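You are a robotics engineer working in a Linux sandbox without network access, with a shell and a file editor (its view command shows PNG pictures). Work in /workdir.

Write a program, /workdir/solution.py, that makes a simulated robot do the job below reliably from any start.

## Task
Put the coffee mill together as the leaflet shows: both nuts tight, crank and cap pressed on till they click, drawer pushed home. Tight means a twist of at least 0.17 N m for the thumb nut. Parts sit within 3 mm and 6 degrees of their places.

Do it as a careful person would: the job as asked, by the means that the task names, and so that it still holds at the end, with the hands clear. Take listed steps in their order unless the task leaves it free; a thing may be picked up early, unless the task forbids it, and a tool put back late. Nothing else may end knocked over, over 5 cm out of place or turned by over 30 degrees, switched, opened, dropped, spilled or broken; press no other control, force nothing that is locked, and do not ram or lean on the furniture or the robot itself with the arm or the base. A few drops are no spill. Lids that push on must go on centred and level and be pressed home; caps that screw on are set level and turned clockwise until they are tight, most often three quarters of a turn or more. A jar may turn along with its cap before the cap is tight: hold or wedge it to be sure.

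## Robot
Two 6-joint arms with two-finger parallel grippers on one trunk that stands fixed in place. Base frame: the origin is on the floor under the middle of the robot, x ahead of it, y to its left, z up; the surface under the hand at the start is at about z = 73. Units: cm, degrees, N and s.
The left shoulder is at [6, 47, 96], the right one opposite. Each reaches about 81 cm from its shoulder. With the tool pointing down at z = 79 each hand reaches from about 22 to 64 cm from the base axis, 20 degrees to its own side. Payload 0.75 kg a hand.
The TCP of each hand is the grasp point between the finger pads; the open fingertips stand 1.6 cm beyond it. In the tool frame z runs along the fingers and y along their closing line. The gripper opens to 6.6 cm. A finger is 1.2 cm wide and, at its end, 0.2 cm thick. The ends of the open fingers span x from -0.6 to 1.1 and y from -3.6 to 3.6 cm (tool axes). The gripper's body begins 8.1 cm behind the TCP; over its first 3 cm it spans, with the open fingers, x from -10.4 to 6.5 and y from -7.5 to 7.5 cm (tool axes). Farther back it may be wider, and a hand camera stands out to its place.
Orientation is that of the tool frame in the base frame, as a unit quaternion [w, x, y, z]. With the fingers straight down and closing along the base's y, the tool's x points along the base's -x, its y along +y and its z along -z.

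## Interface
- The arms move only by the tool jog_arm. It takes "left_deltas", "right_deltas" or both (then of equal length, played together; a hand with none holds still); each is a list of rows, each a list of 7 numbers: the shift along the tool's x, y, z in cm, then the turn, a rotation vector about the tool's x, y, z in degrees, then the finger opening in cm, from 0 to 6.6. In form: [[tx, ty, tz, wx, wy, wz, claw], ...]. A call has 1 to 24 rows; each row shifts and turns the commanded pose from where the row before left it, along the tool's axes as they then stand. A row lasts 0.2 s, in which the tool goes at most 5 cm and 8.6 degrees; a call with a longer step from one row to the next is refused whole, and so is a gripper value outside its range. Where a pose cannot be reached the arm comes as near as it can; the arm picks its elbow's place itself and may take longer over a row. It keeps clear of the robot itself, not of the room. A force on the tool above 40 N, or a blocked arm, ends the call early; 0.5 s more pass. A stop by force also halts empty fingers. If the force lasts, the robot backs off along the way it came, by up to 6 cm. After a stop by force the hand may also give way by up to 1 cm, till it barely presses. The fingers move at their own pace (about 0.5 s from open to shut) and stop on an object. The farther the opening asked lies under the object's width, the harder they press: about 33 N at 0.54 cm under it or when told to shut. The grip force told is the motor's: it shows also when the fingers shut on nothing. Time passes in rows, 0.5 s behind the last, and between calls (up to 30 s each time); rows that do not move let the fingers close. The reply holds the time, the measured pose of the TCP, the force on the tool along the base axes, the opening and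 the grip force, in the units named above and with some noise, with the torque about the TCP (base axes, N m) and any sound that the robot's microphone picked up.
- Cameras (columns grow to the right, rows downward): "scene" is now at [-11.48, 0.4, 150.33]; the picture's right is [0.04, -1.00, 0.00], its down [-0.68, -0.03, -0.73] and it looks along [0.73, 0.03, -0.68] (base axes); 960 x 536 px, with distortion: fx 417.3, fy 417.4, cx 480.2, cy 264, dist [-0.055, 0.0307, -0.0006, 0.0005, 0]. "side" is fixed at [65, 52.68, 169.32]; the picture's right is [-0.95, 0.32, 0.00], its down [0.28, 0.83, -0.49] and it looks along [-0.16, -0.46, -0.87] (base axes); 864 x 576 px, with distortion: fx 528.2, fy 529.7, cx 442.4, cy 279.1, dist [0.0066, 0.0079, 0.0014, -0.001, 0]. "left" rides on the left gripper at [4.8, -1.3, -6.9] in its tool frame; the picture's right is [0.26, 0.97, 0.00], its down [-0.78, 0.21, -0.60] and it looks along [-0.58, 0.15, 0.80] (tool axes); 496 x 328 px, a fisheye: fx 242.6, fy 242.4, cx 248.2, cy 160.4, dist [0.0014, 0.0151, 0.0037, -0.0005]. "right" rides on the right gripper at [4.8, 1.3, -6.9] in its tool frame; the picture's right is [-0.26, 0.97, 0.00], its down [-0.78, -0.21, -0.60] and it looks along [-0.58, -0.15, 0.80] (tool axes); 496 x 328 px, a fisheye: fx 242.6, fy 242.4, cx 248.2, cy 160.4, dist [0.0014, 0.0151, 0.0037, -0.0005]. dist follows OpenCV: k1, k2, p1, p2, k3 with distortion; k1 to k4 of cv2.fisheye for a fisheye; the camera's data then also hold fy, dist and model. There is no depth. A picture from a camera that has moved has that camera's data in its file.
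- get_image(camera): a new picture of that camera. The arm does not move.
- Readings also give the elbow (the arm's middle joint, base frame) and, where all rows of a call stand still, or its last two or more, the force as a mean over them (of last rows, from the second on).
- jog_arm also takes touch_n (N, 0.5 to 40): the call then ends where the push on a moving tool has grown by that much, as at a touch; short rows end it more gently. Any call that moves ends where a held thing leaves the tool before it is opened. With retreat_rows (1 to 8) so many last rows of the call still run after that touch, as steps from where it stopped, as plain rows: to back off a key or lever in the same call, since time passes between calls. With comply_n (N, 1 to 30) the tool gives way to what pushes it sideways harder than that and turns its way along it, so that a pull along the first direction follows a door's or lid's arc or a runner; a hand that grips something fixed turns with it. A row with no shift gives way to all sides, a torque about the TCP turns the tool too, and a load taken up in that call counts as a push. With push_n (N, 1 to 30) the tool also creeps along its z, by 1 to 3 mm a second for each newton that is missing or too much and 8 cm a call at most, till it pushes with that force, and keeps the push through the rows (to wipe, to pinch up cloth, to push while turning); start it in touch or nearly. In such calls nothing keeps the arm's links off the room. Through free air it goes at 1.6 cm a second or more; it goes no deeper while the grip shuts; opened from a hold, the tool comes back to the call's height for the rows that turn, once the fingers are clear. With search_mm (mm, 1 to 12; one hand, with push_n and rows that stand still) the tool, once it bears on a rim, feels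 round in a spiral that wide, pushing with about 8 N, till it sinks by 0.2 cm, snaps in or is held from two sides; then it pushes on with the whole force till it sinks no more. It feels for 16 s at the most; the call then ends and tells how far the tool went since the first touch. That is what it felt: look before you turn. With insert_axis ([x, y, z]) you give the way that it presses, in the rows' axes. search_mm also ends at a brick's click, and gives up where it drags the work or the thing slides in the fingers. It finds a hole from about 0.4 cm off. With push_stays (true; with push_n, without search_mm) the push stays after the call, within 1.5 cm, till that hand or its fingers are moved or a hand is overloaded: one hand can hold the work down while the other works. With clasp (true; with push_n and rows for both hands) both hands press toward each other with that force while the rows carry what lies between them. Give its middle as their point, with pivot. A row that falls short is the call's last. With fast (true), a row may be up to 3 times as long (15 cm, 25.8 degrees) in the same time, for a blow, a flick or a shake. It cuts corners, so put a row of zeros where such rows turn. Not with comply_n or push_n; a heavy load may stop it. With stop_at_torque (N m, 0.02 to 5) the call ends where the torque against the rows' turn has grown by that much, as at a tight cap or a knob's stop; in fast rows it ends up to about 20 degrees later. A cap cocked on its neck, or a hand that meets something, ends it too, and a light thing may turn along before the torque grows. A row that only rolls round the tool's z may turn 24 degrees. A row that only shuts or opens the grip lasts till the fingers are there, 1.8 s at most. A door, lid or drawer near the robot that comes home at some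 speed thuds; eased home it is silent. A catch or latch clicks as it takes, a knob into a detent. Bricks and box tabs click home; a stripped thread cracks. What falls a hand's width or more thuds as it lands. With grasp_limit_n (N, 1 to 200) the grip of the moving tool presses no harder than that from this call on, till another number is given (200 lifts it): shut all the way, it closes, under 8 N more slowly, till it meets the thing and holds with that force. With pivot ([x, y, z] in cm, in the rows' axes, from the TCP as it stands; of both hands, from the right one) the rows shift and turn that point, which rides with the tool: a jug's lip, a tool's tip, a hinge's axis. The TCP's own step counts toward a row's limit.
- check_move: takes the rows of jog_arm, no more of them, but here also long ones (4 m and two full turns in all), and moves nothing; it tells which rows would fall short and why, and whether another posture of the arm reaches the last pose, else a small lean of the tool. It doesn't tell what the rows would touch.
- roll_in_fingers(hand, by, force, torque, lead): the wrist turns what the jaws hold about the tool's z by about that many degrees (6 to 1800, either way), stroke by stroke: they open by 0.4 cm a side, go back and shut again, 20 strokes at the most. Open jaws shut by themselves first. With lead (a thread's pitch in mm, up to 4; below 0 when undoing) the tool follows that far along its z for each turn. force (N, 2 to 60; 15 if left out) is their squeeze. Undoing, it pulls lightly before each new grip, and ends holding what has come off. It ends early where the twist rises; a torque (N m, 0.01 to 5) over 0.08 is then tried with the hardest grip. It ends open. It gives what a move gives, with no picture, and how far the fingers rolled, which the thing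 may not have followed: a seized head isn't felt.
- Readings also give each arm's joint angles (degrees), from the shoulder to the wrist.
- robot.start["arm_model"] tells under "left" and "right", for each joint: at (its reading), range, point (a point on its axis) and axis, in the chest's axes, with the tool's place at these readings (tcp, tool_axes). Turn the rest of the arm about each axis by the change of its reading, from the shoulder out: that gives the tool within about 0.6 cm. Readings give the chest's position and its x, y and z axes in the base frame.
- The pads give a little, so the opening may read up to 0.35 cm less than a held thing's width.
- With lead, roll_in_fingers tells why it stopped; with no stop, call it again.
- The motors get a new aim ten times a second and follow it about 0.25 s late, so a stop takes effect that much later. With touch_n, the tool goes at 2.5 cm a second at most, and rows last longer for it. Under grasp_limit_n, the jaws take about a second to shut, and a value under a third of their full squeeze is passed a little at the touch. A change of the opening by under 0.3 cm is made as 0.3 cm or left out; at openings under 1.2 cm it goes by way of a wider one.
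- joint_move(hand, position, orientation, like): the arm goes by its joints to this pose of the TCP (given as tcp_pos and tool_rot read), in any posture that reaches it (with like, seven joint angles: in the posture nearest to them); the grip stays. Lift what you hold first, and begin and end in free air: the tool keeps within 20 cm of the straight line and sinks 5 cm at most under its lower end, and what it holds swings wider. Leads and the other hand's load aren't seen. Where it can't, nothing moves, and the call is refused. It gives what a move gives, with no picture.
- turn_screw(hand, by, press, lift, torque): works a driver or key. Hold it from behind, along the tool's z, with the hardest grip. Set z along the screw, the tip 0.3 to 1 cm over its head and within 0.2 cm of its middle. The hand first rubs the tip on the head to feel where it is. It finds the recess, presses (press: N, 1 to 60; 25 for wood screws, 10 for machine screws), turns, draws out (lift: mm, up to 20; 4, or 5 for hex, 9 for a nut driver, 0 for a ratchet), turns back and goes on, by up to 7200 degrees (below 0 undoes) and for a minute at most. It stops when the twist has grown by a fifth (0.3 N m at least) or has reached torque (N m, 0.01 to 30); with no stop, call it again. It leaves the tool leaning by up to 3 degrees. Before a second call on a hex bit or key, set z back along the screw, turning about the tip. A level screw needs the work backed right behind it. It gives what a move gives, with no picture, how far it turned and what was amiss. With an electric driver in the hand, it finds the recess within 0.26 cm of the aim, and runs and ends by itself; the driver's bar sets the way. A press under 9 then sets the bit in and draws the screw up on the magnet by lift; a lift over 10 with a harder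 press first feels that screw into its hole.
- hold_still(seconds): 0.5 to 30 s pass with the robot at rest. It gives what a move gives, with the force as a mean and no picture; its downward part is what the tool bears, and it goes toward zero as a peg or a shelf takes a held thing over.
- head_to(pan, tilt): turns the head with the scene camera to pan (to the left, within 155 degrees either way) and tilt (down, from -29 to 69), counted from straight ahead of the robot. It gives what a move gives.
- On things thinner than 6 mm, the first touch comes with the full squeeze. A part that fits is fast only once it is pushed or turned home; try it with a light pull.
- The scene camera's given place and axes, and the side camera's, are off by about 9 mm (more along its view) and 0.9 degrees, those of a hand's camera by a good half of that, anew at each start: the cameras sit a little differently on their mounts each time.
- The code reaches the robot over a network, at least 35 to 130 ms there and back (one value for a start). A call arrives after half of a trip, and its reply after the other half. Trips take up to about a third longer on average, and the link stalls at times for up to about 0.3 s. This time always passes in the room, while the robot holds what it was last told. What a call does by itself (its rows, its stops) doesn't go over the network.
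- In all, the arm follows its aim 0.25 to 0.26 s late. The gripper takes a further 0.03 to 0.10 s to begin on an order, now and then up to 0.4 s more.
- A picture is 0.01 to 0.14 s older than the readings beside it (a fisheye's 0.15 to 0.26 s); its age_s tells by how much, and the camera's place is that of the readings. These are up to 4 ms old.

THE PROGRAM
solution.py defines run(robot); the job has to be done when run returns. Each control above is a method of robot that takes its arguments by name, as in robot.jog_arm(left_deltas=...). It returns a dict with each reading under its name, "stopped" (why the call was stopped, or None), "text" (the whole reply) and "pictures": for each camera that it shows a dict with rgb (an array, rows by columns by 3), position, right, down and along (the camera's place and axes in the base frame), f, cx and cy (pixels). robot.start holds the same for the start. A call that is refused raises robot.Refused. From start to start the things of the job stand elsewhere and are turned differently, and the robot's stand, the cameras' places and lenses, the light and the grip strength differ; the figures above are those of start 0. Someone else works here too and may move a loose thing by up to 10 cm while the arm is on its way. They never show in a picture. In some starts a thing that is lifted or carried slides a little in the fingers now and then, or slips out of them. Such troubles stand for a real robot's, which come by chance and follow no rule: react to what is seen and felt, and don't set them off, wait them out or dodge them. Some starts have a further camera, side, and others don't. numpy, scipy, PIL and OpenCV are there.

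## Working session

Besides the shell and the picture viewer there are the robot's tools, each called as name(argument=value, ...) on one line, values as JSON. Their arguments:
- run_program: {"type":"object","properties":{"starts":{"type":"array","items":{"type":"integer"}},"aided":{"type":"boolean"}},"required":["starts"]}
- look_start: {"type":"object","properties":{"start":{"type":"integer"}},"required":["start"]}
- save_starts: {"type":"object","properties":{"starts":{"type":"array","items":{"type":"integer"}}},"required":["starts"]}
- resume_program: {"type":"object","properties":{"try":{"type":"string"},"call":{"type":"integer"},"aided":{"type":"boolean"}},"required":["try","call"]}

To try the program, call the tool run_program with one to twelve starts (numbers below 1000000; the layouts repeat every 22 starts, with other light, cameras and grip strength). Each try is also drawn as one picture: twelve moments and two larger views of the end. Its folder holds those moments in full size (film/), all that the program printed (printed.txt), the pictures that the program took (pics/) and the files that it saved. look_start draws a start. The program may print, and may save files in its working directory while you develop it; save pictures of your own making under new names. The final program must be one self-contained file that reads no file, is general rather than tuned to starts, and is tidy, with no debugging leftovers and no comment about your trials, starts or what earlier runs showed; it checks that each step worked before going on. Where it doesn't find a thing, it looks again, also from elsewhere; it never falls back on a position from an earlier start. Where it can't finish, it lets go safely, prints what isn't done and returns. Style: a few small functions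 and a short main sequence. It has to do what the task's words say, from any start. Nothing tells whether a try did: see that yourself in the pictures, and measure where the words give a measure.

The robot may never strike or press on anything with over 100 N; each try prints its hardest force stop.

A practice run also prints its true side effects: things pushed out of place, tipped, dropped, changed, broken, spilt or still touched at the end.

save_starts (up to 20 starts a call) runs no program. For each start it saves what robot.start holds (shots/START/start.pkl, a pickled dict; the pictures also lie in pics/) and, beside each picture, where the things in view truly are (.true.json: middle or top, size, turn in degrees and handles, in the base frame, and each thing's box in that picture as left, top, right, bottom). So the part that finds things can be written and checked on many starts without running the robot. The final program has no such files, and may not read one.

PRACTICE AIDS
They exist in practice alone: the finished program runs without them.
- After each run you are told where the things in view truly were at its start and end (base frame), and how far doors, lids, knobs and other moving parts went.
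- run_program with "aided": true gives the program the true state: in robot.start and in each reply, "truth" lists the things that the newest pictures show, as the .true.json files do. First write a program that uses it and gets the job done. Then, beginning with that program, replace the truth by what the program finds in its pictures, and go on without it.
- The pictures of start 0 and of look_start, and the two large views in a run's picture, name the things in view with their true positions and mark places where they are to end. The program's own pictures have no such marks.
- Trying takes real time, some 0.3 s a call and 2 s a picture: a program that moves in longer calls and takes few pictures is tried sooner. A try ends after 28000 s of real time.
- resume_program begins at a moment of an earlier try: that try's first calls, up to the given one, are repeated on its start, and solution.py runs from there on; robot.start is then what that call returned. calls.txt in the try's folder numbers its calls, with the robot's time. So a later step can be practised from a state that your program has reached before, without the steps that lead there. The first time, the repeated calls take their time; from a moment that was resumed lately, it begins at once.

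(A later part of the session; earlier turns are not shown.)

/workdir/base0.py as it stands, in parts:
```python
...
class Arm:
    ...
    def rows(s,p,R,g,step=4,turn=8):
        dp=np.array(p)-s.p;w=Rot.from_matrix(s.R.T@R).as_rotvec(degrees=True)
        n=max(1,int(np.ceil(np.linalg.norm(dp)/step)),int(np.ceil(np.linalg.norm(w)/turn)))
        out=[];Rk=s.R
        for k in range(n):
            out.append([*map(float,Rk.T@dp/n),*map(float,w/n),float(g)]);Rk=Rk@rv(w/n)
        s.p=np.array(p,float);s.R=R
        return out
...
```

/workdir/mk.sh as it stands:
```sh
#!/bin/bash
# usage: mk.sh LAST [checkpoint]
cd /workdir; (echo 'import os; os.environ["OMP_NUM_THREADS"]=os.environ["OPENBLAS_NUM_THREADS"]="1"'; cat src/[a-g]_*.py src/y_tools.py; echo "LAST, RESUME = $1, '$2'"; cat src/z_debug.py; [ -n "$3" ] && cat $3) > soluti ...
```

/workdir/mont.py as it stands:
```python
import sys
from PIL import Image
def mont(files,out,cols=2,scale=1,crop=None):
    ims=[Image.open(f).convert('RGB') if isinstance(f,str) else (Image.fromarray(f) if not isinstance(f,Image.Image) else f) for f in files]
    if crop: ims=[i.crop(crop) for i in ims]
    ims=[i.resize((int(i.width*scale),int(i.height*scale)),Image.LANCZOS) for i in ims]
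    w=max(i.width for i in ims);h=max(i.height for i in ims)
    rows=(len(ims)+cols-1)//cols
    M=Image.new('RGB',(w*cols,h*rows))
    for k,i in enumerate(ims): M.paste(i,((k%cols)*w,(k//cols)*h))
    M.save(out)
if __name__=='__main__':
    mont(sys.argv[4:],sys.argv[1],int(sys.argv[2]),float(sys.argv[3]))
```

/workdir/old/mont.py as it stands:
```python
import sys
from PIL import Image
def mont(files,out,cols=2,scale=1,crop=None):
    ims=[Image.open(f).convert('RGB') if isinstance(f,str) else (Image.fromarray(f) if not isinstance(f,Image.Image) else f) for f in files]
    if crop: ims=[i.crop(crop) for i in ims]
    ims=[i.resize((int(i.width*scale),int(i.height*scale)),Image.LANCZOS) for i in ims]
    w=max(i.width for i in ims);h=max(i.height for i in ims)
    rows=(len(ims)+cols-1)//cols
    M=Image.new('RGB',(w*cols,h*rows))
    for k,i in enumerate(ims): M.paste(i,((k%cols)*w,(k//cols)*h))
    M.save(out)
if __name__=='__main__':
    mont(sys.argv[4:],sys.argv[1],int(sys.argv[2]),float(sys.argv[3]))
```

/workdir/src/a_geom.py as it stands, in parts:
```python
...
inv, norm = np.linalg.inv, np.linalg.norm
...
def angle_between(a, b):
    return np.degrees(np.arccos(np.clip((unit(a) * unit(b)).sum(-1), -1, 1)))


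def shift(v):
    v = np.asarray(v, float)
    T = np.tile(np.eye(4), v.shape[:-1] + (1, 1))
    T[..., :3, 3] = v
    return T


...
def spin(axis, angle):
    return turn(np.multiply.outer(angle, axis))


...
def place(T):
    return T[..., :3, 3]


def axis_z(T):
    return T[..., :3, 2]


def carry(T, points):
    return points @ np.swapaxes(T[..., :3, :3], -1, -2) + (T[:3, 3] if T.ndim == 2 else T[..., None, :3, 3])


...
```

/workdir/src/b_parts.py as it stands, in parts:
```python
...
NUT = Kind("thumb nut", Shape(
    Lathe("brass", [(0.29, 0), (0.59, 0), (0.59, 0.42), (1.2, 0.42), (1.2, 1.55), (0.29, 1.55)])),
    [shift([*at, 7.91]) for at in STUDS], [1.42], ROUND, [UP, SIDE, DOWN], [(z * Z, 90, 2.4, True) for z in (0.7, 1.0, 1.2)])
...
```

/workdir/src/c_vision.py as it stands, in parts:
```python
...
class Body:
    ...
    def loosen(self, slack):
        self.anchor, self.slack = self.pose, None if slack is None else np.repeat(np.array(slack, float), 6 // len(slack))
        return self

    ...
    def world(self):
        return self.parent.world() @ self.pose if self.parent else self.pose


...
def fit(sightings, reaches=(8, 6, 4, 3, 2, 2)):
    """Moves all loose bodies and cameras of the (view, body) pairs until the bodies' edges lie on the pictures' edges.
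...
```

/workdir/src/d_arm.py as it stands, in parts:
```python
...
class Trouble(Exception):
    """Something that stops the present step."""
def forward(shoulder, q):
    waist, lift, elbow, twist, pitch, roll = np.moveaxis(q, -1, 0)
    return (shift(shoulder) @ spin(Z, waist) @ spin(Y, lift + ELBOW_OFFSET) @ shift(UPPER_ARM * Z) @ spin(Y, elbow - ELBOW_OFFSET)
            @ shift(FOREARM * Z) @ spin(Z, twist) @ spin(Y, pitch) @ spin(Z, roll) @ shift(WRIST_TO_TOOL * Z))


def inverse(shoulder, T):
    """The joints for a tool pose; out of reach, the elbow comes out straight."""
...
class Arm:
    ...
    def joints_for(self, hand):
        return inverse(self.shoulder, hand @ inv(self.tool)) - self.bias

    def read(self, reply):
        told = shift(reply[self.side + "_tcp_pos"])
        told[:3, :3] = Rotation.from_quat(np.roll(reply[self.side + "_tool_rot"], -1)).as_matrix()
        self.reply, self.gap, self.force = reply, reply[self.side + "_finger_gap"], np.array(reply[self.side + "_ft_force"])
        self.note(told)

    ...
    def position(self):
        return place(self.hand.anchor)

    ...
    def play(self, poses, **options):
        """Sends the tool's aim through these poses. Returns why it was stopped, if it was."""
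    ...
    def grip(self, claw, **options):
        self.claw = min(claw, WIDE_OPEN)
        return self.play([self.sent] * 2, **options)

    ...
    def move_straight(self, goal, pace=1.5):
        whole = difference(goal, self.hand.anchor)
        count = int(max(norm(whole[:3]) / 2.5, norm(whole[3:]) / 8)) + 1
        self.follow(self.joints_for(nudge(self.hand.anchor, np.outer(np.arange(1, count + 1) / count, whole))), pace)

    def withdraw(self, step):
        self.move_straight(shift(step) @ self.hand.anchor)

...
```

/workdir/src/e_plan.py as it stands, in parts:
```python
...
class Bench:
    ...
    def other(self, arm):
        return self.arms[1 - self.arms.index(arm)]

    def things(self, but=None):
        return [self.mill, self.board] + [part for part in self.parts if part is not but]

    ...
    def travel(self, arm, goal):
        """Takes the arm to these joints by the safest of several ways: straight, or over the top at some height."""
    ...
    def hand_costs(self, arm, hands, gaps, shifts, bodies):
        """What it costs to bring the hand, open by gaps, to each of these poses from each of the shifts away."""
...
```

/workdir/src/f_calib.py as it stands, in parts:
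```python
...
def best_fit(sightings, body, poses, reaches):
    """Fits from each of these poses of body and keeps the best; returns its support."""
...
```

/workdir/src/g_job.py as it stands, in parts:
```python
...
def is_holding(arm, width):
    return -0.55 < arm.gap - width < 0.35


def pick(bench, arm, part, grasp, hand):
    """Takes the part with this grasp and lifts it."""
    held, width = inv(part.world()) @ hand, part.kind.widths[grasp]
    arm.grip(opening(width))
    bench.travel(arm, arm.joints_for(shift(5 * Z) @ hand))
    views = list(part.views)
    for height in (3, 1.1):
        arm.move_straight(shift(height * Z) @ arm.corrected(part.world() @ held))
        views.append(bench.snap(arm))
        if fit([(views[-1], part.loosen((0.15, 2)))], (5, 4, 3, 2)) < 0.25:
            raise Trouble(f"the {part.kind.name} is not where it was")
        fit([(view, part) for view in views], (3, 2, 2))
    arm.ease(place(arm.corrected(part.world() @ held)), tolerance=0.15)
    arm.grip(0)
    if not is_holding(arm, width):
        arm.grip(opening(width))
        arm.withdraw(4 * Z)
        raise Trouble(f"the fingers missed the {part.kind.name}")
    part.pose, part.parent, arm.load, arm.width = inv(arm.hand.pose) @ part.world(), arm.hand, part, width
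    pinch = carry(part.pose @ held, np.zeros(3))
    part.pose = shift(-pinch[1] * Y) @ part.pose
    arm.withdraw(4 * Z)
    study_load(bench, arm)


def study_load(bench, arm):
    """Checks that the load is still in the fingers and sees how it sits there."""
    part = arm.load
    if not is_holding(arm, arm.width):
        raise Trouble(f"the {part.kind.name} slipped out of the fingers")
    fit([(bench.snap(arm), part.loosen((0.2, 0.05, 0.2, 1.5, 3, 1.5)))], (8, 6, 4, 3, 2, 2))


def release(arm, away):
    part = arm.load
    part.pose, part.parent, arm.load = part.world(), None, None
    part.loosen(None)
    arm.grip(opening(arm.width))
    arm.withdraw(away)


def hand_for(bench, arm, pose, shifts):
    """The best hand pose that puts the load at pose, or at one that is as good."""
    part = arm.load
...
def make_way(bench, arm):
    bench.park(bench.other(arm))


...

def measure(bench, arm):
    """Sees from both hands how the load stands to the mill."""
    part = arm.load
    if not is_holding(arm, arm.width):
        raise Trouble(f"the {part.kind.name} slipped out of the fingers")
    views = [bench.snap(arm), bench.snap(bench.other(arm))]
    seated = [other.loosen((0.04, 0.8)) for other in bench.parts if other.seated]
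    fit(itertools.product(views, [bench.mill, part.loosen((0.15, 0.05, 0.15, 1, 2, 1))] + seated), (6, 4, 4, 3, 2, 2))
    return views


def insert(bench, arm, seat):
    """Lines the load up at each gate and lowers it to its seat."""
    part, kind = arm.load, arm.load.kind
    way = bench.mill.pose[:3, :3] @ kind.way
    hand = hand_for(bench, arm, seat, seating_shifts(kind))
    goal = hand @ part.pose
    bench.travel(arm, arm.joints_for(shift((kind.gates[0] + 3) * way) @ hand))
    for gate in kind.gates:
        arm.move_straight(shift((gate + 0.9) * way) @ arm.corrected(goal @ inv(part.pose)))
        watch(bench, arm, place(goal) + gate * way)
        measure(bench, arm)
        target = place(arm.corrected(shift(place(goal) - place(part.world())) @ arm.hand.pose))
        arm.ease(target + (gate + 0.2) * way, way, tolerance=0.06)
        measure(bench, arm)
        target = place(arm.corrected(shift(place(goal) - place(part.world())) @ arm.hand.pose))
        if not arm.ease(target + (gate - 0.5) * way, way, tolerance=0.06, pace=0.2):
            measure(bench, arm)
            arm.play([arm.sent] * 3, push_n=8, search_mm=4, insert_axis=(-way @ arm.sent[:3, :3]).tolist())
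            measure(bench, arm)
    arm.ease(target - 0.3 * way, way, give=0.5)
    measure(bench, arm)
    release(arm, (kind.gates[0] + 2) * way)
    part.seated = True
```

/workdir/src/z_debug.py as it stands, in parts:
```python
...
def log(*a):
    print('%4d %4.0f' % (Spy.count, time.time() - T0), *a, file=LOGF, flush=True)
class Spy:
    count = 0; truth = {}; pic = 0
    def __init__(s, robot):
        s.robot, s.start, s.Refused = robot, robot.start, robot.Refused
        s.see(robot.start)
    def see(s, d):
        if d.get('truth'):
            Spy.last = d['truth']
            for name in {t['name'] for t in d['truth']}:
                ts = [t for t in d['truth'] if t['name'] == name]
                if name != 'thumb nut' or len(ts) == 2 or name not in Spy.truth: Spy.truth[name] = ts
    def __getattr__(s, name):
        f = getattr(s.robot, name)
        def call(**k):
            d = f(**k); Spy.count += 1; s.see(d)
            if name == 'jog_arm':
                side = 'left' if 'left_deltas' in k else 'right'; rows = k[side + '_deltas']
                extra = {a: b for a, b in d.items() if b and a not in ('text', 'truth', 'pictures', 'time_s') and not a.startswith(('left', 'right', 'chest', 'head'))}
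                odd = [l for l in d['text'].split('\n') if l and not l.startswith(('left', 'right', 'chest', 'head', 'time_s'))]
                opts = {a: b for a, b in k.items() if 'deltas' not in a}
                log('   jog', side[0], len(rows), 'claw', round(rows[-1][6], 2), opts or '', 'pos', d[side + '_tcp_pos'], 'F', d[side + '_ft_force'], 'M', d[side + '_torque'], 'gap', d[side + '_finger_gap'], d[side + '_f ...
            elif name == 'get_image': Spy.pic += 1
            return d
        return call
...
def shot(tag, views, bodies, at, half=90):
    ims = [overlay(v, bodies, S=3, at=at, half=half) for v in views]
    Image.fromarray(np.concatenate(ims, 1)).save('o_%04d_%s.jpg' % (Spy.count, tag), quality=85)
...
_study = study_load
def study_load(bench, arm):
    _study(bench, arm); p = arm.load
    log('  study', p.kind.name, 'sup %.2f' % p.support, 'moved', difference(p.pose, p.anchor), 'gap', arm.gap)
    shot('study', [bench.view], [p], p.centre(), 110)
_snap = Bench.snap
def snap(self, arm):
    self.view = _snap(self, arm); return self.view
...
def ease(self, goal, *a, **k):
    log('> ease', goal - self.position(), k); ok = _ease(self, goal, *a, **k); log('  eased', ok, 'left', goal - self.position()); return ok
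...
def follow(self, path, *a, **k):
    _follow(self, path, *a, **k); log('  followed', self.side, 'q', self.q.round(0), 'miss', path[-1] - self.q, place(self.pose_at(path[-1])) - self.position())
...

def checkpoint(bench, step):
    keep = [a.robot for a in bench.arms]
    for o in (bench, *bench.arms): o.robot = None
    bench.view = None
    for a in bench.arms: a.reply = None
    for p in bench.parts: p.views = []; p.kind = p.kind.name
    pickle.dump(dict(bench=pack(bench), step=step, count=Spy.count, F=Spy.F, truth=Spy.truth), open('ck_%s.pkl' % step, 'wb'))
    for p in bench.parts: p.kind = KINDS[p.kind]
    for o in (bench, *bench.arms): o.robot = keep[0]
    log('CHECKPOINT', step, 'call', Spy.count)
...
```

```bash
cd /workdir && grep -v "jog\|followed" runs/015_start6/log.txt | cut -c1-330; grep '!!\|push_n' runs/015_start6/log.txt | cut -c1-400;  grep locate runs/015_start2/log.txt; ls runs/015_start6/ | grep o_ | tr '\n' ' '
```

```text
   8    7 mount [-0.1   0.31  0.77 -0.01 -0.22  0.06]
  12   10 mount [ 0.05 -0.3   0.03 -0.26  0.1  -0.08]
  61   60 bias [ 0.83 -0.66  0.5  -3.71  0.66 -1.62] [ 0.03  0.11 -0.09 -0.16 -0.05 -1.05]
  61   60 bias [-0.36 -0.39  0.36 -0.11  2.44  1.39] [-0.02  0.02 -0.13  0.09  0.03  0.89]
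  61   60 mill [-0.58 -0.37  0.13  0.01 -0.07 -0.24]
  61   60 CHECKPOINT 0 call 61
  67   64   locate burr spindle sup 0.69 [61.44 28.03 74.66] tilt 0.3@141 yaw 179.7 err [ 0.19 -0.05  0.01] true tilt 0 [array([ 0.02,  0.12, -0.02,  0.  , -0.01,  0.03]), array([-0.02, -0.12,  0.02,  0.01,  0.01, -0.06])]
  68   64 > pick left burr spindle tilt 60 az -60 ^ depth 1.20
  77   69 > ease [-0.42  0.11 -1.5 ] {'tolerance': 0.15}
  84   71   eased True left [-0.01 -0.13 -0.02]
  87   73   study burr spindle sup 0.55 moved [ 0.14  0.02 -0.04 -0.02  0.05 -0.05] gap 0.92
  87   73 > insert 
  92   79 > watch 
  96   82   measure burr spindle [-0.4  1.   8.3] tilt 1.2@-68 yaw -131.9 sup 0.54 box 0.53 sd [0.21 0.14 0.2 ] moved [-0.07 -0.02  0.05  0.13  0.06  0.22] hand [ 0.08  0.03 -0.03  0.02  0.   -0.08] true [[-0.3, 0.9, 13.3, 2]] est [-0.36  0.9  13.29]
  96   82 > ease [ 0.39 -1.    0.22] {'tolerance': 0.06}
  96   82   eased True left [ 0.39 -1.    0.22]
  98   83   measure burr spindle [-0.39  0.99  8.29] tilt 1.3@-68 yaw -131.9 sup 0.53 box 0.52 sd [0.21 0.14 0.2 ] moved [ 0.   -0.    0.    0.01  0.01  0.02] hand [ 0.08  0.03 -0.02  0.02  0.04 -0.04] true [[-0.3, 0.9, 13.3, 2]] est [-0.35  0.89 13.29]
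  98   83 > ease [ 0.39 -0.99 -0.47] {'tolerance': 0.06, 'pace': 0.2}
 107   88   eased True left [0.06 0.1  0.23]
 107   88 > ease [ 0.06  0.1  -0.29] {'give': 0.5}
 110   90   eased False left [ 0.06  0.1  -0.28]
 112   91   measure burr spindle [-0.03 -0.    7.69] tilt 1.2@179 yaw -132.2 sup 0.53 box 0.53 sd [0.23 0.14 0.21] moved [ 0.14  0.04  0.01 -0.24  1.33 -0.4 ] hand [ 0.08  0.03  0.01 -0.1  -0.02 -0.09] true [[-0.1, 0.0, 12.6, 0]] est [-0.13 -0.   12.69]
 112   91 > release 
 114   92 CHECKPOINT 1 call 114
 123   98   locate burr ring sup 0.62 [41.42  4.75 74.93] tilt 0.6@90 yaw 7.7 err [-0.02  0.07  0.29] true tilt 0 [array([-0.08, -0.05, -0.02, -0.01, -0.01, -0.02]), array([0.08, 0.05, 0.01, 0.01, 0.01, 0.02])]
 124   99 > pick left burr ring tilt 48 az 7 v depth 0.90
 132  103 > ease [-0.16  0.37 -1.73] {'tolerance': 0.15}
 139  104   eased True left [-0.04 -0.06 -0.06]
 142  107   study burr ring sup 0.61 moved [ 0.16  0.02  0.04 -1.51 -1.23  1.67] gap 4.0
 142  107 > insert 
 147  113 > watch 
 152  116   measure burr ring [-0.39  0.11 18.36] tilt 2.7@-59 yaw -72.2 sup 0.27 box 0.67 sd [0.22 0.13 0.33] moved [ 0.03  0.01  0.1   0.19  2.36 -0.25] hand [-0.11  0.1   0.21  0.01  0.16  0.06] true [[-0.2, -0.2, 18.5, 4]] est [-0.38  0.08 19.13]
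 152  116     spindle tip [-0.11  0.06 17.72] sup 0.52
 152  116 > ease [ 0.42 -0.11 -0.56] {'tolerance': 0.06}
 155  117   eased True left [ 0.03  0.04 -0.01]
 157  118   measure burr ring [ 0.01 -0.24 17.57] tilt 3.8@-40 yaw -72.4 sup 0.35 box 0.70 sd [0.2  0.13 0.31] moved [ 0.03 -0.01  0.03  0.88  0.56 -1.07] hand [ 0.04 -0.16 -0.06 -0.11  0.01 -0.02] true [[0.1, -0.3, 18.0, 4]] est [ 0.05 -0.27 18.34]
 157  118     spindle tip [-0.09  0.14 17.7 ] sup 0.61
 157  118 > ease [-0.01  0.26 -0.47] {'tolerance': 0.06, 'pace': 0.2}
 159  119   eased True left [-0.13  0.05  0.32]
 160  120 > watch 
 166  124   measure burr ring [-0.14 -0.02 10.78] tilt 0.1@70 yaw -71.9 sup 0.30 box 0.55 sd [0.18 0.14 0.24] moved [-0.08  0.01  0.12  0.08 -0.48 -0.09] hand [-0.04 -0.09 -0.07 -0.13  0.07 -0.05] true [[-0.1, 0.0, 11.3, 6]] est [-0.14 -0.02 11.56]
 166  124     spindle tip [-0.03  0.06 17.66] sup 0.53
 166  124 > ease [ 0.14  0.02 -0.46] {'tolerance': 0.06}
 174  126   eased True left [-0.03  0.02  0.12]
 176  127   measure burr ring [-0.07  0.05 10.18] tilt 1.2@92 yaw -72.0 sup 0.28 box 0.56 sd [0.17 0.15 0.23] moved [-0.01  0.06  0.08  0.17 -1.1  -0.21] hand [-0.07 -0.04 -0.07 -0.14  0.03  0.11] true [[-0.1, 0.0, 10.7, 6]] est [-0.07  0.07 10.96]
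 176  127     spindle tip [-0.05  0.08 17.66] sup 0.55
 176  127 > ease [ 0.07 -0.05 -0.56] {'tolerance': 0.06, 'pace': 0.2}
 180  130   eased True left [-0.09 -0.14  0.28]
 180  130 > ease [-0.08 -0.14 -1.32] {'give': 0.5}
 184  132   eased False left [-0.01  0.06 -0.71]
 186  134   measure burr ring [-0.12 -0.03  8.71] tilt 2.2@108 yaw -72.0 sup 0.28 box 0.55 sd [0.15 0.14 0.21] moved [ 0.    0.02  0.03 -0.3  -0.93  0.33] hand [-0.08 -0.07 -0.13 -0.2   0.06 -0.29] true [[-0.2, 0.0, 9.3, 6]] est [-0.13 -0.    9.48]
 186  134     spindle tip [-0.03 -0.01 17.65] sup 0.59
 186  135 > release 
 188  137 CHECKPOINT 2 call 188
 197  146   locate bean hopper sup 0.46 [ 58.72 -19.18  74.77] tilt 0.9@-96 yaw 0.3 err [-0.23 -0.13  0.15] true tilt 0 [array([ 0.05,  0.02,  0.03, -0.  , -0.06,  0.05]), array([-0.05, -0.02, -0.03, -0.02,  0.03,  0.01])]
 198  147 > pick right bean hopper tilt 43 az 75 v depth 0.90
 207  154 > ease [-0.1  -0.09 -1.42] {'tolerance': 0.15}
 213  155   eased True left [ 0.03  0.04 -0.01]
 216  159   study bean hopper sup 0.60 moved [-0.12 -0.03  0.12  0.57  0.36  0.34] gap 5.74
 216  159 > insert 
 221  167 > watch 
 225  171   measure bean hopper [-0.47 -0.34 17.2 ] tilt 1.7@40 yaw -45.0 sup 0.61 box 0.54 sd [0.11 0.14 0.19] moved [ 0.01 -0.02  0.01 -0.09  0.15 -0.02] hand [ 0.07 -0.01  0.12  0.22  0.09  0.06] true [[-0.4, -0.2, 19.7, 2]] est [-0.41 -0.29 19.9 ]
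 225  171     spindle tip [-0.06 -0.02 17.65] sup 0.51
 225  171 > ease [0.48 0.3  0.6 ] {'tolerance': 0.06}
 225  171   eased True left [0.48 0.3  0.6 ]
 227  173   measure bean hopper [-0.49 -0.33 17.19] tilt 1.7@41 yaw -44.9 sup 0.61 box 0.54 sd [0.11 0.14 0.19] moved [ 0.    0.    0.   -0.   -0.02 -0.  ] hand [ 0.05 -0.    0.12  0.21  0.05  0.08] true [[-0.4, -0.2, 19.7, 2]] est [-0.43 -0.28 19.89]
 227  173     spindle tip [-0.07 -0.06 17.67] sup 0.54
 227  173 > ease [ 0.5   0.3  -0.09] {'tolerance': 0.06, 'pace': 0.2}
 235  177   eased True left [0.02 0.1  0.38]
 236  179 > watch 
 240  182   measure bean hopper [ 0.09  0.12 11.29] tilt 0.4@-40 yaw -44.7 sup 0.58 box 0.44 sd [0.11 0.15 0.19] moved [-0.01 -0.    0.01 -0.07  0.1  -0.02] hand [0.05 0.05 0.09 0.16 0.17 0.07] true [[0.1, 0.1, 13.8, 0]] est [ 0.1   0.11 13.99]
 240  182     spindle tip [-0.1   0.03 17.69] sup 0.45
 240  182 > ease [-0.07 -0.13 -1.22] {'tolerance': 0.06}
 244  184   eased True left [-0.02  0.04 -0.06]
 246  185   measure bean hopper [-0.05 -0.03 10.07] tilt 0.3@-30 yaw -44.8 sup 0.57 box 0.45 sd [0.11 0.14 0.18] moved [ 0.    0.   -0.01  0.06 -0.01  0.03] hand [ 0.05  0.08  0.04  0.13  0.13 -0.02] true [[0.0, -0.1, 12.6, 0]] est [-0.04 -0.04 12.77]
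 246  185     spindle tip [-0.23 -0.01 17.67] sup 0.55
 246  185 > ease [ 0.06  0.03 -0.7 ] {'tolerance': 0.06, 'pace': 0.2}
 250  189   eased True left [0.03 0.03 0.01]
 250  189 > ease [ 0.03  0.03 -2.06] {'give': 0.5}
 258  195   eased False left [-0.15 -0.1  -0.46]
 260  196   measure bean hopper [0.06 0.06 7.69] tilt 0.4@-72 yaw -44.4 sup 0.56 box 0.52 sd [0.1  0.15 0.15] moved [ 0.08  0.03 -0.08 -0.28  1.07 -0.17] hand [0.04 0.05 0.03 0.25 0.02 0.02] true [[0.1, 0.0, 10.3, 0]] est [ 0.07  0.05 10.39]
 260  196     spindle tip [-0.07 -0.01 17.66] sup 0.51
 260  196 > release 
 262  199 CHECKPOINT 3 call 262
  70   64   locate burr spindle sup 0.69 [66.32 24.21 75.19] tilt 0.4@166 yaw 142.7 err [ 0.23 -0.22  0.15] true tilt 0 [array([ 0.02,  0.05, -0.01,  0.03, -0.01,  0.03]), array([-0.03, -0.05,  0.01, -0.02,  0.01, -0.03])]
o_0067_locate.jpg o_0087_study.jpg o_0096_measure.jpg o_0098_measure.jpg o_0112_measure.jpg o_0123_locate.jpg o_0142_study.jpg o_0152_measure.jpg o_0157_measure.jpg o_0166_measure.jpg o_0176_measure.jpg o_0186_measure.jpg o_0197_locate.jpg o_0216_study.jpg o_0225_measure.jpg o_0227_measure.jpg o_0240_measure.jpg o_0246_measure.jpg o_0260_measure.jpg 
```

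```bash
cd /workdir && R=runs/015_start6; python3 mont.py v/a.png 2 0.7 $R/o_0096* $R/o_0152* $R/o_0176* $R/o_0246* $R/o_0123* $R/o_0197*; python3 mont.py v/b.png 3 0.75 $R/o_0087* $R/o_0142* $R/o_0216*; sed -n '/pick left burr sp/,/study/p' $R/log.txt | cut -c1-170; ls runs/015_start2/pics | tail -3;  sed -n '/pick left burr sp/,/Trace/p' runs/015_start2/log.txt | cut -c1-170
```

```text
  68   64 > pick left burr spindle tilt 60 az -60 ^ depth 1.20
  69   64    jog l 2 claw 2.4  pos [57.09, 25.21, 86.89] F [-1.3, -0.2, -4.6] M [-0.15, -0.18, -0.06] gap 2.45 0.1 
  70   65    jog l 4 claw 2.4  pos [56.94, 25.27, 91.34] F [12.9, -8.9, -1.4] M [-0.18, -0.14, -0.08] gap 2.45 0.1 
  70   65   followed left q [-32.  41.  59.  25.  77. -14.] miss [ 0.03 -0.27  0.41  0.01 -0.01  0.03] [-0.11  0.1   0.04]
  71   66    jog l 24 claw 2.4  pos [55.85, 23.27, 88.25] F [12.3, -1.7, -3.1] M [0.02, 0.12, -0.26] gap 2.45 0.1 
  72   67    jog l 10 claw 2.4  pos [60.17, 28.25, 90.1] F [10.0, -0.8, -4.8] M [-0.08, 0.05, -0.24] gap 2.45 0.0 
  72   67   followed left q [ -5.  33.  94. -83.  45. -56.] miss [-0.19  0.51 -0.96  0.4   0.51 -0.49] [ 0.17 -0.31  0.07]
  73   67    jog l 5 claw 2.4  pos [61.56, 27.95, 83.62] F [-8.0, 0.5, 4.0] M [0.18, -0.07, 0.22] gap 2.45 0.0 
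  73   67   followed left q [ -5.  43.  88. -82.  45. -57.] miss [-0.07 -0.78  1.93 -0.49  0.12  1.1 ] [-0.81 -0.05 -0.21]
  74   68    jog l 5 claw 2.4  pos [59.91, 27.9, 80.88] F [0.7, 1.0, 3.6] M [0.08, -0.01, -0.01] gap 2.45 0.1 
  74   68   followed left q [ -5.  45.  91. -86.  45. -52.] miss [ 0.    0.19 -1.68  0.79 -0.1  -1.26] [ 0.74 -0.02  0.56]
  76   69    jog l 5 claw 2.4  pos [60.86, 27.64, 80.05] F [-6.0, 1.2, 4.7] M [0.03, 0.02, -0.11] gap 2.45 0.0 
  76   69   followed left q [ -5.  47.  88. -87.  45. -50.] miss [ 0.13 -0.09  1.26 -0.79 -0.3   0.81] [-0.42  0.24 -0.5 ]
  77   69 > ease [-0.42  0.11 -1.5 ] {'tolerance': 0.15}
  78   69    jog l 1 claw 2.4  pos [60.9, 27.62, 80.05] F [1.5, -0.5, 3.3] M [0.06, 0.02, -0.08] gap 2.45 0.0 
  79   70    jog l 1 claw 2.4  pos [60.56, 27.71, 79.68] F [2.5, -0.9, 2.7] M [0.27, -0.01, 0.09] gap 2.45 0.0 
  80   70    jog l 1 claw 2.4  pos [60.54, 27.71, 79.59] F [1.4, -0.8, 2.8] M [0.18, -0.01, 0.08] gap 2.45 0.0 
  81   70    jog l 1 claw 2.4  pos [60.41, 27.85, 79.26] F [0.9, 0.1, 3.0] M [0.22, -0.02, 0.12] gap 2.45 0.1 
  82   70    jog l 1 claw 2.4  pos [60.25, 27.88, 78.84] F [-4.2, 1.0, 3.9] M [0.24, -0.02, 0.11] gap 2.45 0.0 
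  83   70    jog l 1 claw 2.4  pos [60.23, 28.06, 78.57] F [-6.9, 0.5, 4.1] M [0.21, -0.02, 0.15] gap 2.45 0.0 
  84   71    jog l 1 claw 2.4  pos [60.43, 28.05, 78.59] F [-9.0, 1.0, 4.4] M [0.15, -0.01, 0.24] gap 2.45 0.2 
  84   71   eased True left [-0.01 -0.13 -0.02]
  85   71    jog l 2 claw 0.0  pos [60.42, 28.03, 78.57] F [-7.8, -0.4, 3.7] M [0.16, 0.03, 0.15] gap 0.92 33.1 
  86   72    jog l 9 claw 0.0  pos [59.97, 28.12, 82.34] F [11.5, -0.9, -8.2] M [-0.05, -0.03, 0.06] gap 0.92 33.7 
  86   72   followed left q [ -5.  43.  92. -85.  45. -52.] miss [ 0.03  0.48 -1.47  0.72  0.11 -0.67] [ 0.54 -0.03  0.22]
  87   73   study burr spindle sup 0.55 moved [ 0.14  0.02 -0.04 -0.02  0.05 -0.05] gap 0.92
089_left.png
098_left.json
098_left.png
  71   65 > pick left burr spindle tilt 66 az 11 v depth 1.20
  72   65    jog l 2 claw 2.4  pos [60.91, 23.19, 86.17] F [-6.7, 3.1, 1.5] M [0.03, 0.21, 0.05] gap 2.4 0.1 
  73   65    jog l 4 claw 2.4  pos [60.56, 23.36, 90.78] F [13.6, -6.2, -0.6] M [0.04, 0.0, -0.01] gap 2.4 0.1 
  73   65   followed left q [-24.  36.  69.   2.  52. -41.] miss [ 0.04 -0.15  0.1  -0.18 -0.21 -0.07] [ 0.03 -0.03  0.12]
  74   66    jog l 17 claw 2.4  pos [65.76, 23.14, 90.62] F [2.1, -1.5, 2.0] M [0.02, -0.03, 0.24] gap 2.4 0.0 
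  74   66   followed left q [ -32.   41.   83.   99.   37. -116.] miss [ 0.01 -0.35 -0.06  1.08  0.2  -0.73] [ 0.14 -0.05  0.64]
  75   67    jog l 5 claw 2.4  pos [66.48, 22.68, 85.49] F [-8.4, 5.8, 3.8] M [0.03, -0.01, 0.17] gap 2.4 0.1 
  75   67   followed left q [ -32.   48.   79.  100.   37. -117.] miss [-0.04  0.04  0.8  -0.13  0.27 -0.38] [-0.34  0.24 -0.54]
  76   67    jog l 7 claw 2.4  pos [65.97, 23.1, 82.6] F [0.6, -0.1, 2.7] M [-0.04, 0.11, -0.23] gap 2.4 0.0 
  76   67   followed left q [ -32.   51.   80.  103.   38. -121.] miss [-0.1  -0.06 -0.55 -0.69  0.07  0.75] [ 0.13 -0.15  0.31]
  77   68 Traceback (most recent call last):
```

View /workdir/v/a.png

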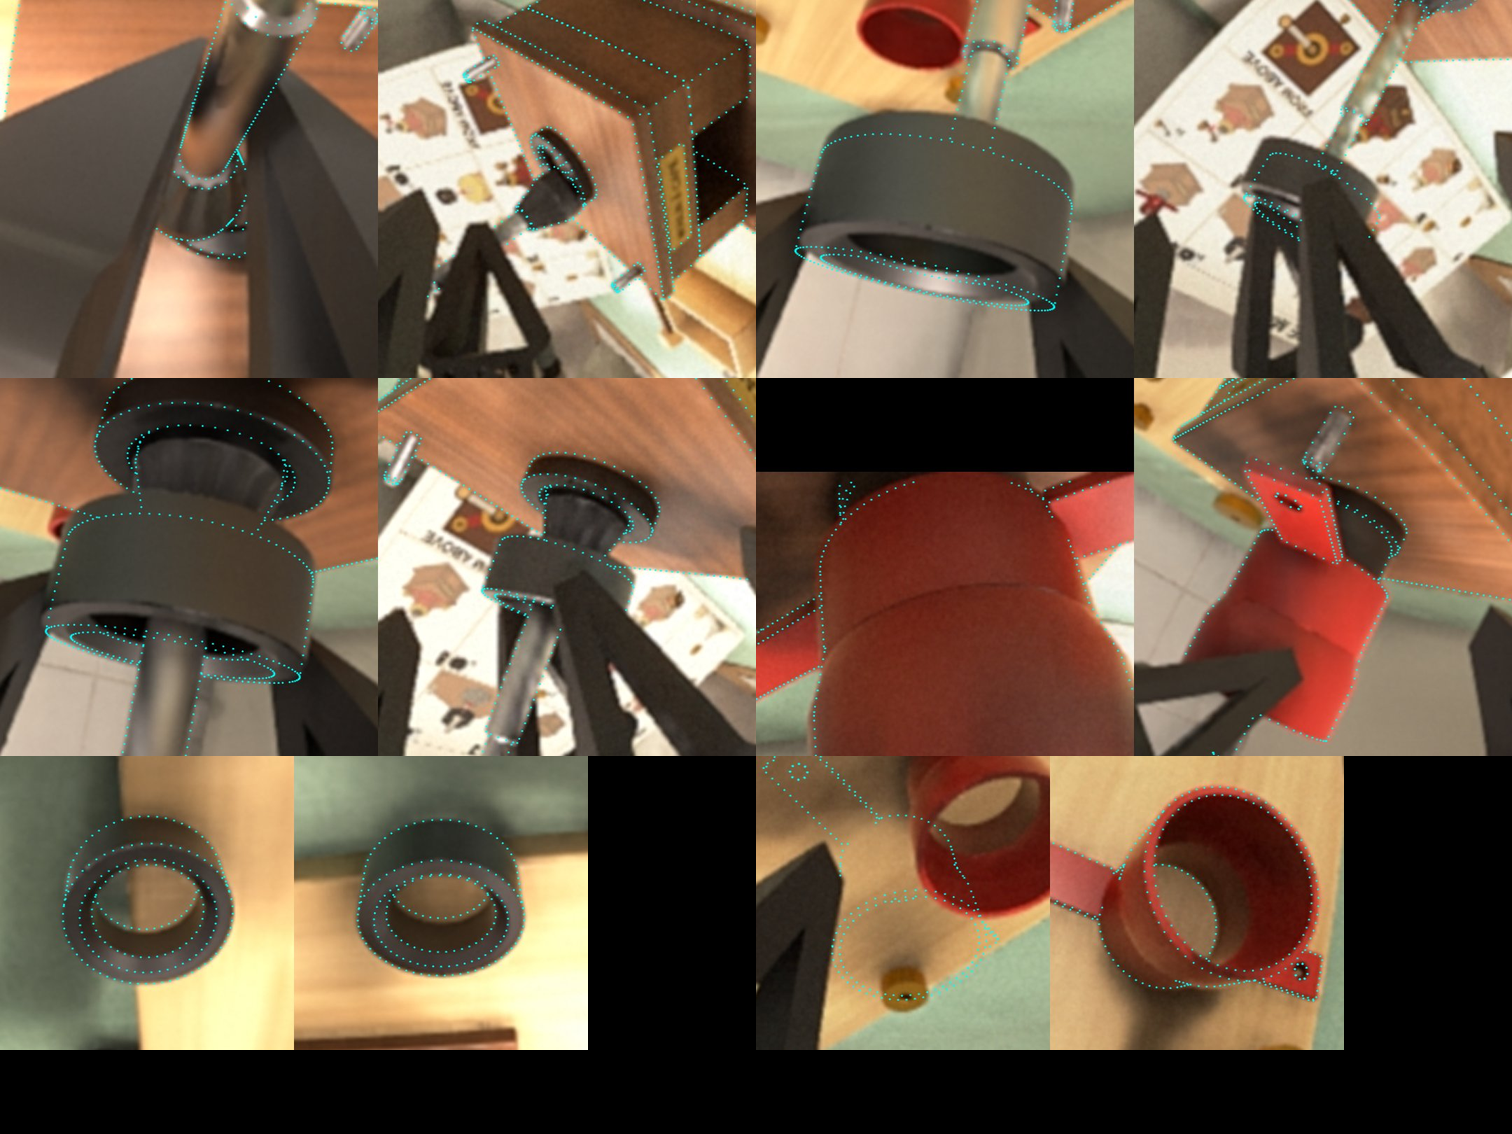

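View /workdir/v/b.png

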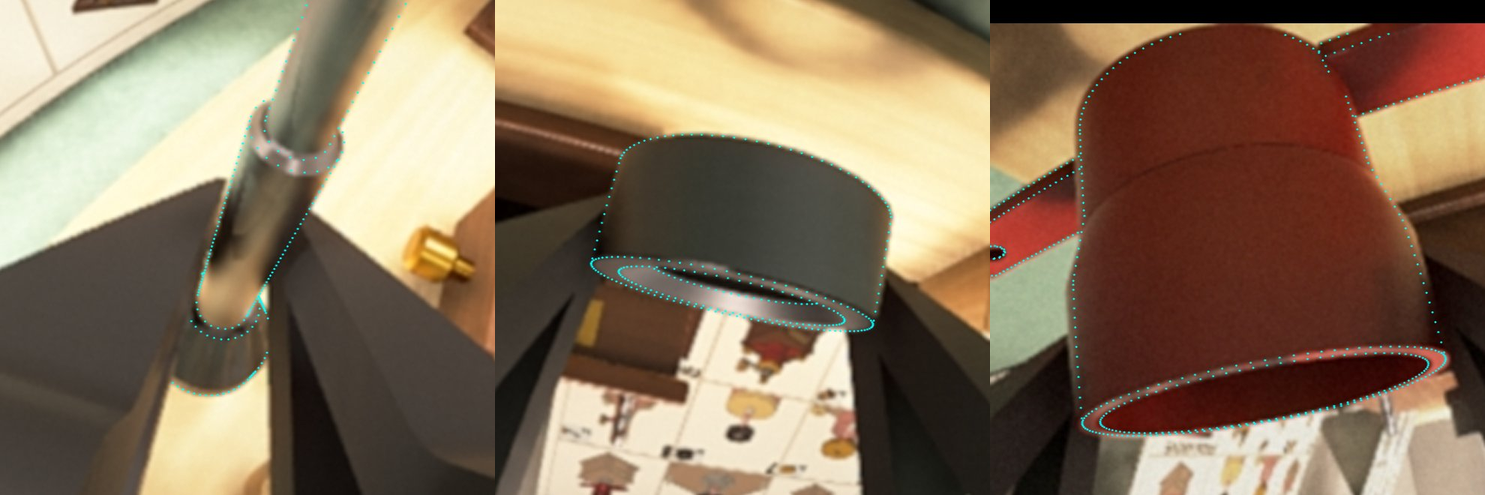

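```bash
cd /workdir && python3 - <<'E'
s=open('src/g_job.py').read()
a=s.index('def study_load');b=s.index('def release')
s=s[:a]+'''def study_load(bench, arm):
    """Checks that the load is still in the fingers and sees how it sits there, even if it has slid."""
    part = arm.load
    if not is_holding(arm, arm.width):
        raise Trouble(f"the {part.kind.name} slipped out of the fingers")
    view, was = bench.snap(arm), part.pose
    support = fit([(view, part.loosen((0.2, 0.1, 0.2, 1.5, 3, 1.5)))], (6, 4, 3, 2))
    seen, pivot = part.pose, shift(Z)
    if support < 0.8 * part.held_support:
        slid = [shift([x, 0, z]) @ pivot @ spin(Y, a) @ inv(pivot) @ was
                for x, z, a in itertools.product((-0.7, 0, 0.7), (-0.4, 0.3, 1), (-12, 0, 12))]
        if best_fit([(view, part.loosen((1, 0.1, 1, 2, 15, 2)))], part, slid, (12, 8, 6, 4)) < support + 0.05:
            part.pose = seen
    part.held_support = max(support, part.support)
    return view


'''+s[b:]
s=s.replace("    arm.withdraw(4 * Z)\n    study_load","    arm.withdraw(4 * Z)\n    part.held_support = 0.55\n    study_load")
s=s.replace('''    if not is_holding(arm, arm.width):
        raise Trouble(f"the {part.kind.name} slipped out of the fingers")
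    views = [bench.snap(arm), bench.snap(bench.other(arm))]''','''    views = [study_load(bench, arm), bench.snap(bench.other(arm))]''')
s=s.replace('''    measure(bench, arm)
    release(arm, (kind.gates[0] + 2) * way)
    part.seated = True
''','''    measure(bench, arm)
''')
s+='''

def swing(bench, arm, nut, grasps):
    """The longest clockwise run of hand poses round the nut with any of these grasps, and its cost."""
    centre, angles = shift(place(nut.world())), np.arange(360, 0, -5.0)
    hands = centre @ spin(Z, angles) @ grasps[:, None]
    costs = bench.hand_costs(arm, hands.reshape(-1, 4, 4), 3.4, [0 * Z], bench.things(but=nut) + bench.furniture)
    good = np.tile(costs.reshape(len(grasps), -1) < 0.9, 2)
    runs = np.zeros(good.shape, int)
    for k in range(good.shape[1] - 2, -1, -1):
        runs[:, k] = good[:, k] * (1 + runs[:, k + 1])
    grasp, first = np.unravel_index(runs.argmax(), runs.shape)
    return np.roll(hands[grasp], -first, 0)[:runs.max()]
'''
open('src/g_job.py','w').write(s)
s=open('src/z_debug.py').read()
s=s.replace("    _study(bench, arm); p = arm.load\n","    v = _study(bench, arm); p = arm.load\n").replace("    shot('study', [bench.view], [p], p.centre(), 110)\n","    shot('study', [v], [p], p.centre(), 110); return v\n")
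s=s.replace('''                side = 'left' if 'left_deltas' in k else 'right'; rows = k[side + '_deltas']
''','''                side = 'left' if 'left_deltas' in k else 'right'; rows = k[side + '_deltas']
                Spy.rows.append((side, rows, {a: b for a, b in k.items() if 'deltas' not in a}, {a: b for a, b in d.items() if a.startswith(side) or a in ('stopped', 'time_s')}))
''').replace("count = 0; truth = {}; pic = 0","count = 0; truth = {}; pic = 0; rows = []")
s=s.replace("            insert(bench, arm, seat)\n","            insert(bench, arm, seat); finish(bench, arm, seat)\n")
s+="    pickle.dump((Spy.rows, {k: v for k, v in robot.start.items() if k != 'pictures'}), open('rows.pkl', 'wb'))\n"
s=s.replace("def checkpoint(",'''def finish(bench, arm, seat):
    part = arm.load
    release(arm, (part.kind.gates[0] + 2) * part.kind.way); part.seated = True
def checkpoint(''')
open('src/z_debug.py','w').write(s)
E
cat > x2.py <<'E'
def nut_truth(seat):
    t=min(Spy.truth['thumb nut'],key=lambda t:norm(t['centre']-place(seat)));return t['centre'],t['yaw'],t['tilt'],t['foot_top_z']
def finish(bench,arm,seat):
    part=arm.load;log('nut',nut_truth(seat))
    release(arm,2*Z);part.seated=True;bench.snap(arm);log('released',nut_truth(seat))
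    part.pose=shift([*place(seat)[:2],place(seat)[2]+nut_truth(seat)[0][2]-.775-place(Spy.F)[2]-7.91])
    G=NUT.grasps[(NUT.depths>.5)&(axis_z(NUT.grasps)[:,2]<-.3)]
    G=G[np.abs(carry(G,np.array([[0,0,.7]]))[:,0,2]-1.0)<.01]
    runs=[swing(bench,a,part,G) for a in bench.arms];log([(len(r),angle_between(axis_z(r[0]),-Z) if len(r) else 0) for r in runs])
    a=bench.arms[int(np.argmax([len(r) for r in runs]))];hands=max(runs,key=len)[:18];make_way(bench,a);a.grip(3.6)
    bench.travel(a,a.joints_for(shift(4*Z)@hands[0]));a.move_straight(shift(Z)@hands[0]);a.ease(place(hands[0]),tolerance=.15)
    for k in range(14):
        v=bench.snap(a);shot('nut',[v],[part,bench.mill],part.centre());log('stroke',k,nut_truth(seat),'hand err',place(hands[0])-a.position())
        a.grip(0,grasp_limit_n=15)
        q=a.joints_for(hands);off=inverse(a.shoulder,a.sent)-a.q
        st=a.play(forward(a.shoulder,q+off+(a.q-q[0])*np.linspace(1,0,len(q))[:,None]),stop_at_torque=.25);log('end err',place(hands[-1])-a.position(),a.reply['text'][-300:] if st else '')
        a.grip(3.6)
        if st:break
        a.follow(q[::-1][::3].tolist() and np.r_[q[::-1][3::3],q[:1]]);a.ease(place(hands[0]),tolerance=.15)
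    a.withdraw(4*Z);bench.snap(a);log('end',nut_truth(seat))
E
./mk.sh 4 /workdir/runs/015_start6/ck_3.pkl x2.py
```

```text
1272 solution.py
```

resume_program(try="015_start6", call=262, aided=true)

```text
start 6: the program ran to its end; ended at 563 s after 100 calls; force stops 0; side effects: none; picture: runs/016_start6/film.png
truly, at the start (base frame, cm): burr spindle middle [61.7, 28.5, 79.5], turned 180.0 degrees; burr ring middle [42.0, 5.0, 75.3], turned 9.0 degrees; bean hopper middle [57.9, -13.9, 77.2], turned -6.0 degrees; hopper lid middle [64.5, -34.2, 75.4], turned -72.0 degrees; setting collar middle [40.4, -4.0, 74.4], turned -97.0 degrees; grounds drawer middle [53.1, 19.9, 76.4], turned 106.0 degrees; thumb nut middle [49.5, -26.2, 75.3], turned -137.0 degrees; thumb nut middle [65.3, -23.2, 75.3], turned 35.0 degrees; mill crank middle [53.7, 30.0, 76.1], turned 0.0 degrees; spindle cap middle [47.7, -15.9, 75.4], turned -110.0 degrees; mill box middle [55.5, 0.5, 79.1], turned -90.0 degrees; coffee mill board middle [54.5, 0.5, 73.7], turned -90.0 degrees
truly, at the end (base frame, cm): burr spindle middle [53.0, 1.6, 87.1], turned -138.0 degrees; burr ring middle [53.0, 1.5, 83.6], turned -78.0 degrees; bean hopper middle [53.0, 1.5, 84.8], turned -52.0 degrees; hopper lid middle [64.5, -34.2, 75.4], turned -72.0 degrees; setting collar middle [40.3, -4.0, 74.4], turned -96.0 degrees; grounds drawer middle [53.1, 19.9, 76.4], turned 106.0 degrees; thumb nut middle [49.1, 6.5, 83.8], turned -1.0 degrees; thumb nut middle [65.3, -23.2, 75.3], turned 35.0 degrees; mill crank middle [53.7, 30.0, 76.1], turned 0.0 degrees; spindle cap middle [47.7, -15.9, 75.4], turned -110.0 degrees; mill box middle [53.0, 1.6, 79.1], turned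 -97.0 degrees; coffee mill board middle [54.5, 0.5, 73.7], turned -90.0 degrees; coffee mill leaflet middle [82.1, 22.8, 86.3], turned -93.0 degrees
```

```bash
cd /workdir && R=runs/016_start6; grep -v "jog\|followed" $R/log.txt | cut -c1-300; grep '!!\|push_n\|torque' $R/log.txt | cut -c1-500; ls $R | grep o_ | tr '\n' ' '
```

```text
 262  169 CHECKPOINT 3 call 262
 270  176   locate thumb nut sup 0.81 [ 48.72 -26.58  74.83] tilt 1.9@-165 yaw -137.2 err [-0.12 -0.04  0.19] true tilt 0 [array([-0.  , -0.06,  0.02, -0.01,  0.01, -0.01]), array([ 0.01,  0.06, -0.02,  0.  , -0.01,  0.  ])]
 271  177 > pick right thumb nut tilt 49 az -40 v depth 0.90
 280  183 > ease [-0.02  0.07 -1.09] {'tolerance': 0.15}
 285  185   eased True left [-0.05 -0.03 -0.07]
 288  188   study thumb nut sup 0.56 moved [ 0.01  0.   -0.    0.1   0.12 -0.11] gap 2.36
 288  188 > insert 
 291  191 > watch 
 294  195   study thumb nut sup 0.63 moved [ 0.07 -0.02 -0.1   0.46  0.26 -0.52] gap 2.36
 295  195   measure thumb nut [-4.71  4.01  9.47] tilt 2.1@71 yaw -72.0 sup 0.57 box 0.49 sd [0.2  0.13 0.32] moved [-0.06 -0.01  0.08  0.11 -0.1  -0.12] hand [ 0.08  0.11  0.03  0.04  0.33 -0.08] true [[-4.6, 4.0, 10.1, 2], [9.8, -23.7, 0.8, 0]] est [-4.7   4.04 10.25]
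 295  195     spindle tip [-0.    0.01 17.65] sup 0.34
 295  196 > ease [0.28 0.43 0.06] {'tolerance': 0.06}
 297  197   eased True left [0.06 0.08 0.13]
 298  198   study thumb nut sup 0.60 moved [ 0.06  0.01 -0.1  -0.14  0.07  0.17] gap 2.36
 299  198   measure thumb nut [-4.67  4.29  9.39] tilt 1.9@59 yaw -71.9 sup 0.53 box 0.49 sd [0.21 0.12 0.33] moved [-0.01 -0.    0.02 -0.05 -0.03  0.06] hand [ 0.05  0.09  0.05  0.19  0.26 -0.06] true [[-4.5, 4.3, 10.0, 2], [9.8, -23.7, 0.8, 0]] est [-4.66  4.32 10.16]
 299  198     spindle tip [ 0.04  0.01 17.65] sup 0.36
 299  198 > ease [ 0.24  0.14 -0.56] {'tolerance': 0.06, 'pace': 0.2}
 307  205   eased True left [ 0.05 -0.03 -0.03]
 307  205 > ease [ 0.05 -0.03 -1.25] {'give': 0.5}
 309  207   eased False left [-0.04 -0.2  -1.22]
 310  208   study thumb nut sup 0.60 moved [-0.04  0.01  0.07 -0.35 -1.47  0.37] gap 2.34
 311  208   measure thumb nut [-4.38  4.52  8.69] tilt 1.0@100 yaw -71.4 sup 0.57 box 0.45 sd [0.21 0.13 0.33] moved [-0.01  0.    0.01 -0.12 -0.13  0.13] hand [ 0.04 -0.05 -0.06 -0.3   0.32  0.31] true [[-4.3, 4.7, 9.4, 0], [9.8, -23.7, 0.8, 0]] est [-4.38  4.53  9.46]
 311  208     spindle tip [ 0.08  0.04 17.64] sup 0.35
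 311  208 nut ([51.2, 5.2, 83.9], -70.0, 0, [83.1, 84.7])
 311  208 > release 
 314  211 released ([51.2, 5.2, 83.9], -70.0, 0, [83.1, 84.7])
 314  211 [(27, np.float64(36.00000000015774)), (6, np.float64(72.00000000003723))]
 322  218 > ease [ 0.44 -0.46  0.15] {'tolerance': 0.15}
 322  218   eased True left [ 0.44 -0.46  0.15]
 323  219 stroke 0 ([51.2, 5.2, 83.9], -70.0, 0, [83.1, 84.7]) hand err [ 0.49 -0.46  0.1 ]
 325  230 end err [-0.05 -0.69  0.5 ] 
 328  237 > ease [-0.5   0.2  -0.81] {'tolerance': 0.15}
 330  238   eased True left [0.02 0.1  0.41]
 331  239 stroke 1 ([51.1, 5.2, 83.9], -136.0, 0, [83.1, 84.7]) hand err [0.07 0.08 0.36]
 333  247 end err [ 0.18 -0.01  0.14] 
 336  251 > ease [0.01 0.25 0.03] {'tolerance': 0.15}
 338  252   eased True left [0.11 0.13 0.27]
 339  253 stroke 2 ([50.6, 4.9, 83.9], 144.0, 0, [83.1, 84.7]) hand err [0.14 0.12 0.25]
 341  264 end err [ 0.69 -0.18  0.35] 
 344  270 > ease [ 0.6   0.44 -0.18] {'tolerance': 0.15}
 348  273   eased True left [0.43 0.52 0.25]
 349  274 stroke 3 ([49.8, 4.8, 83.8], 90.0, 0, [83.0, 84.6]) hand err [0.46 0.52 0.18]
 351  283 end err [-0.12 -0.68  0.34] 
 354  291 > ease [0.42 0.45 0.06] {'tolerance': 0.15}
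 356  293   eased True left [0.43 0.5  0.18]
 357  294 stroke 4 ([49.9, 4.9, 83.8], 59.0, 0, [83.0, 84.6]) hand err [0.47 0.48 0.1 ]
 359  305 end err [ 0.43  0.42 -0.37] 51]
left joints allow a turn about the tool's z of: [120.0, -220.0]
chest position: [0.02, -0.01, 95.98]
chest axes: [[1.0, 0.0, 0.0], [0.0, 1.0, 0.0], [0.0, 0.0, 1.0]]
head pan, tilt: [0.1, 48.1]
stopped in row 18 (left hand): the held thing left the tool; the commanded pose is now the measured one
 362  308 end ([49.1, 6.5, 83.8], -1.0, 0, [83.0, 84.6])
 362  308 CHECKPOINT 4 call 362
 325  230    jog l 18 claw 0.0 {'stop_at_torque': 0.25} pos [50.43, 4.96, 83.83] F [-6.9, 6.0, 0.8] M [0.02, -0.29, 0.04] gap 2.36 15.9 
 333  247    jog l 18 claw 0.0 {'stop_at_torque': 0.25} pos [50.19, 4.27, 84.21] F [-8.6, 6.3, -5.4] M [-0.01, -0.24, 0.09] gap 2.34 15.6 
 341  264    jog l 18 claw 0.0 {'stop_at_torque': 0.25} pos [49.7, 4.42, 84.02] F [-8.0, 5.1, 0.0] M [-0.13, -0.35, 0.04] gap 2.14 15.8 
 351  283    jog l 18 claw 0.0 {'stop_at_torque': 0.25} pos [50.5, 4.93, 84.01] F [-10.6, 7.0, 0.5] M [-0.08, -0.31, 0.06] gap 1.87 15.3 
 359  305    jog l 18 claw 0.0 {'stop_at_torque': 0.25} pos [49.94, 3.83, 84.72] F [2.3, -1.1, -0.7] M [-0.02, -0.04, 0.03] gap 0.0 11.2 !!['stopped in row 18 (left hand): the held thing left the tool; the commanded pose is now the measured one']
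o_0270_locate.jpg o_0288_study.jpg o_0294_study.jpg o_0295_measure.jpg o_0298_study.jpg o_0299_measure.jpg o_0310_study.jpg o_0311_measure.jpg o_0323_nut.jpg o_0331_nut.jpg o_0339_nut.jpg o_0349_nut.jpg o_0357_nut.jpg 
```

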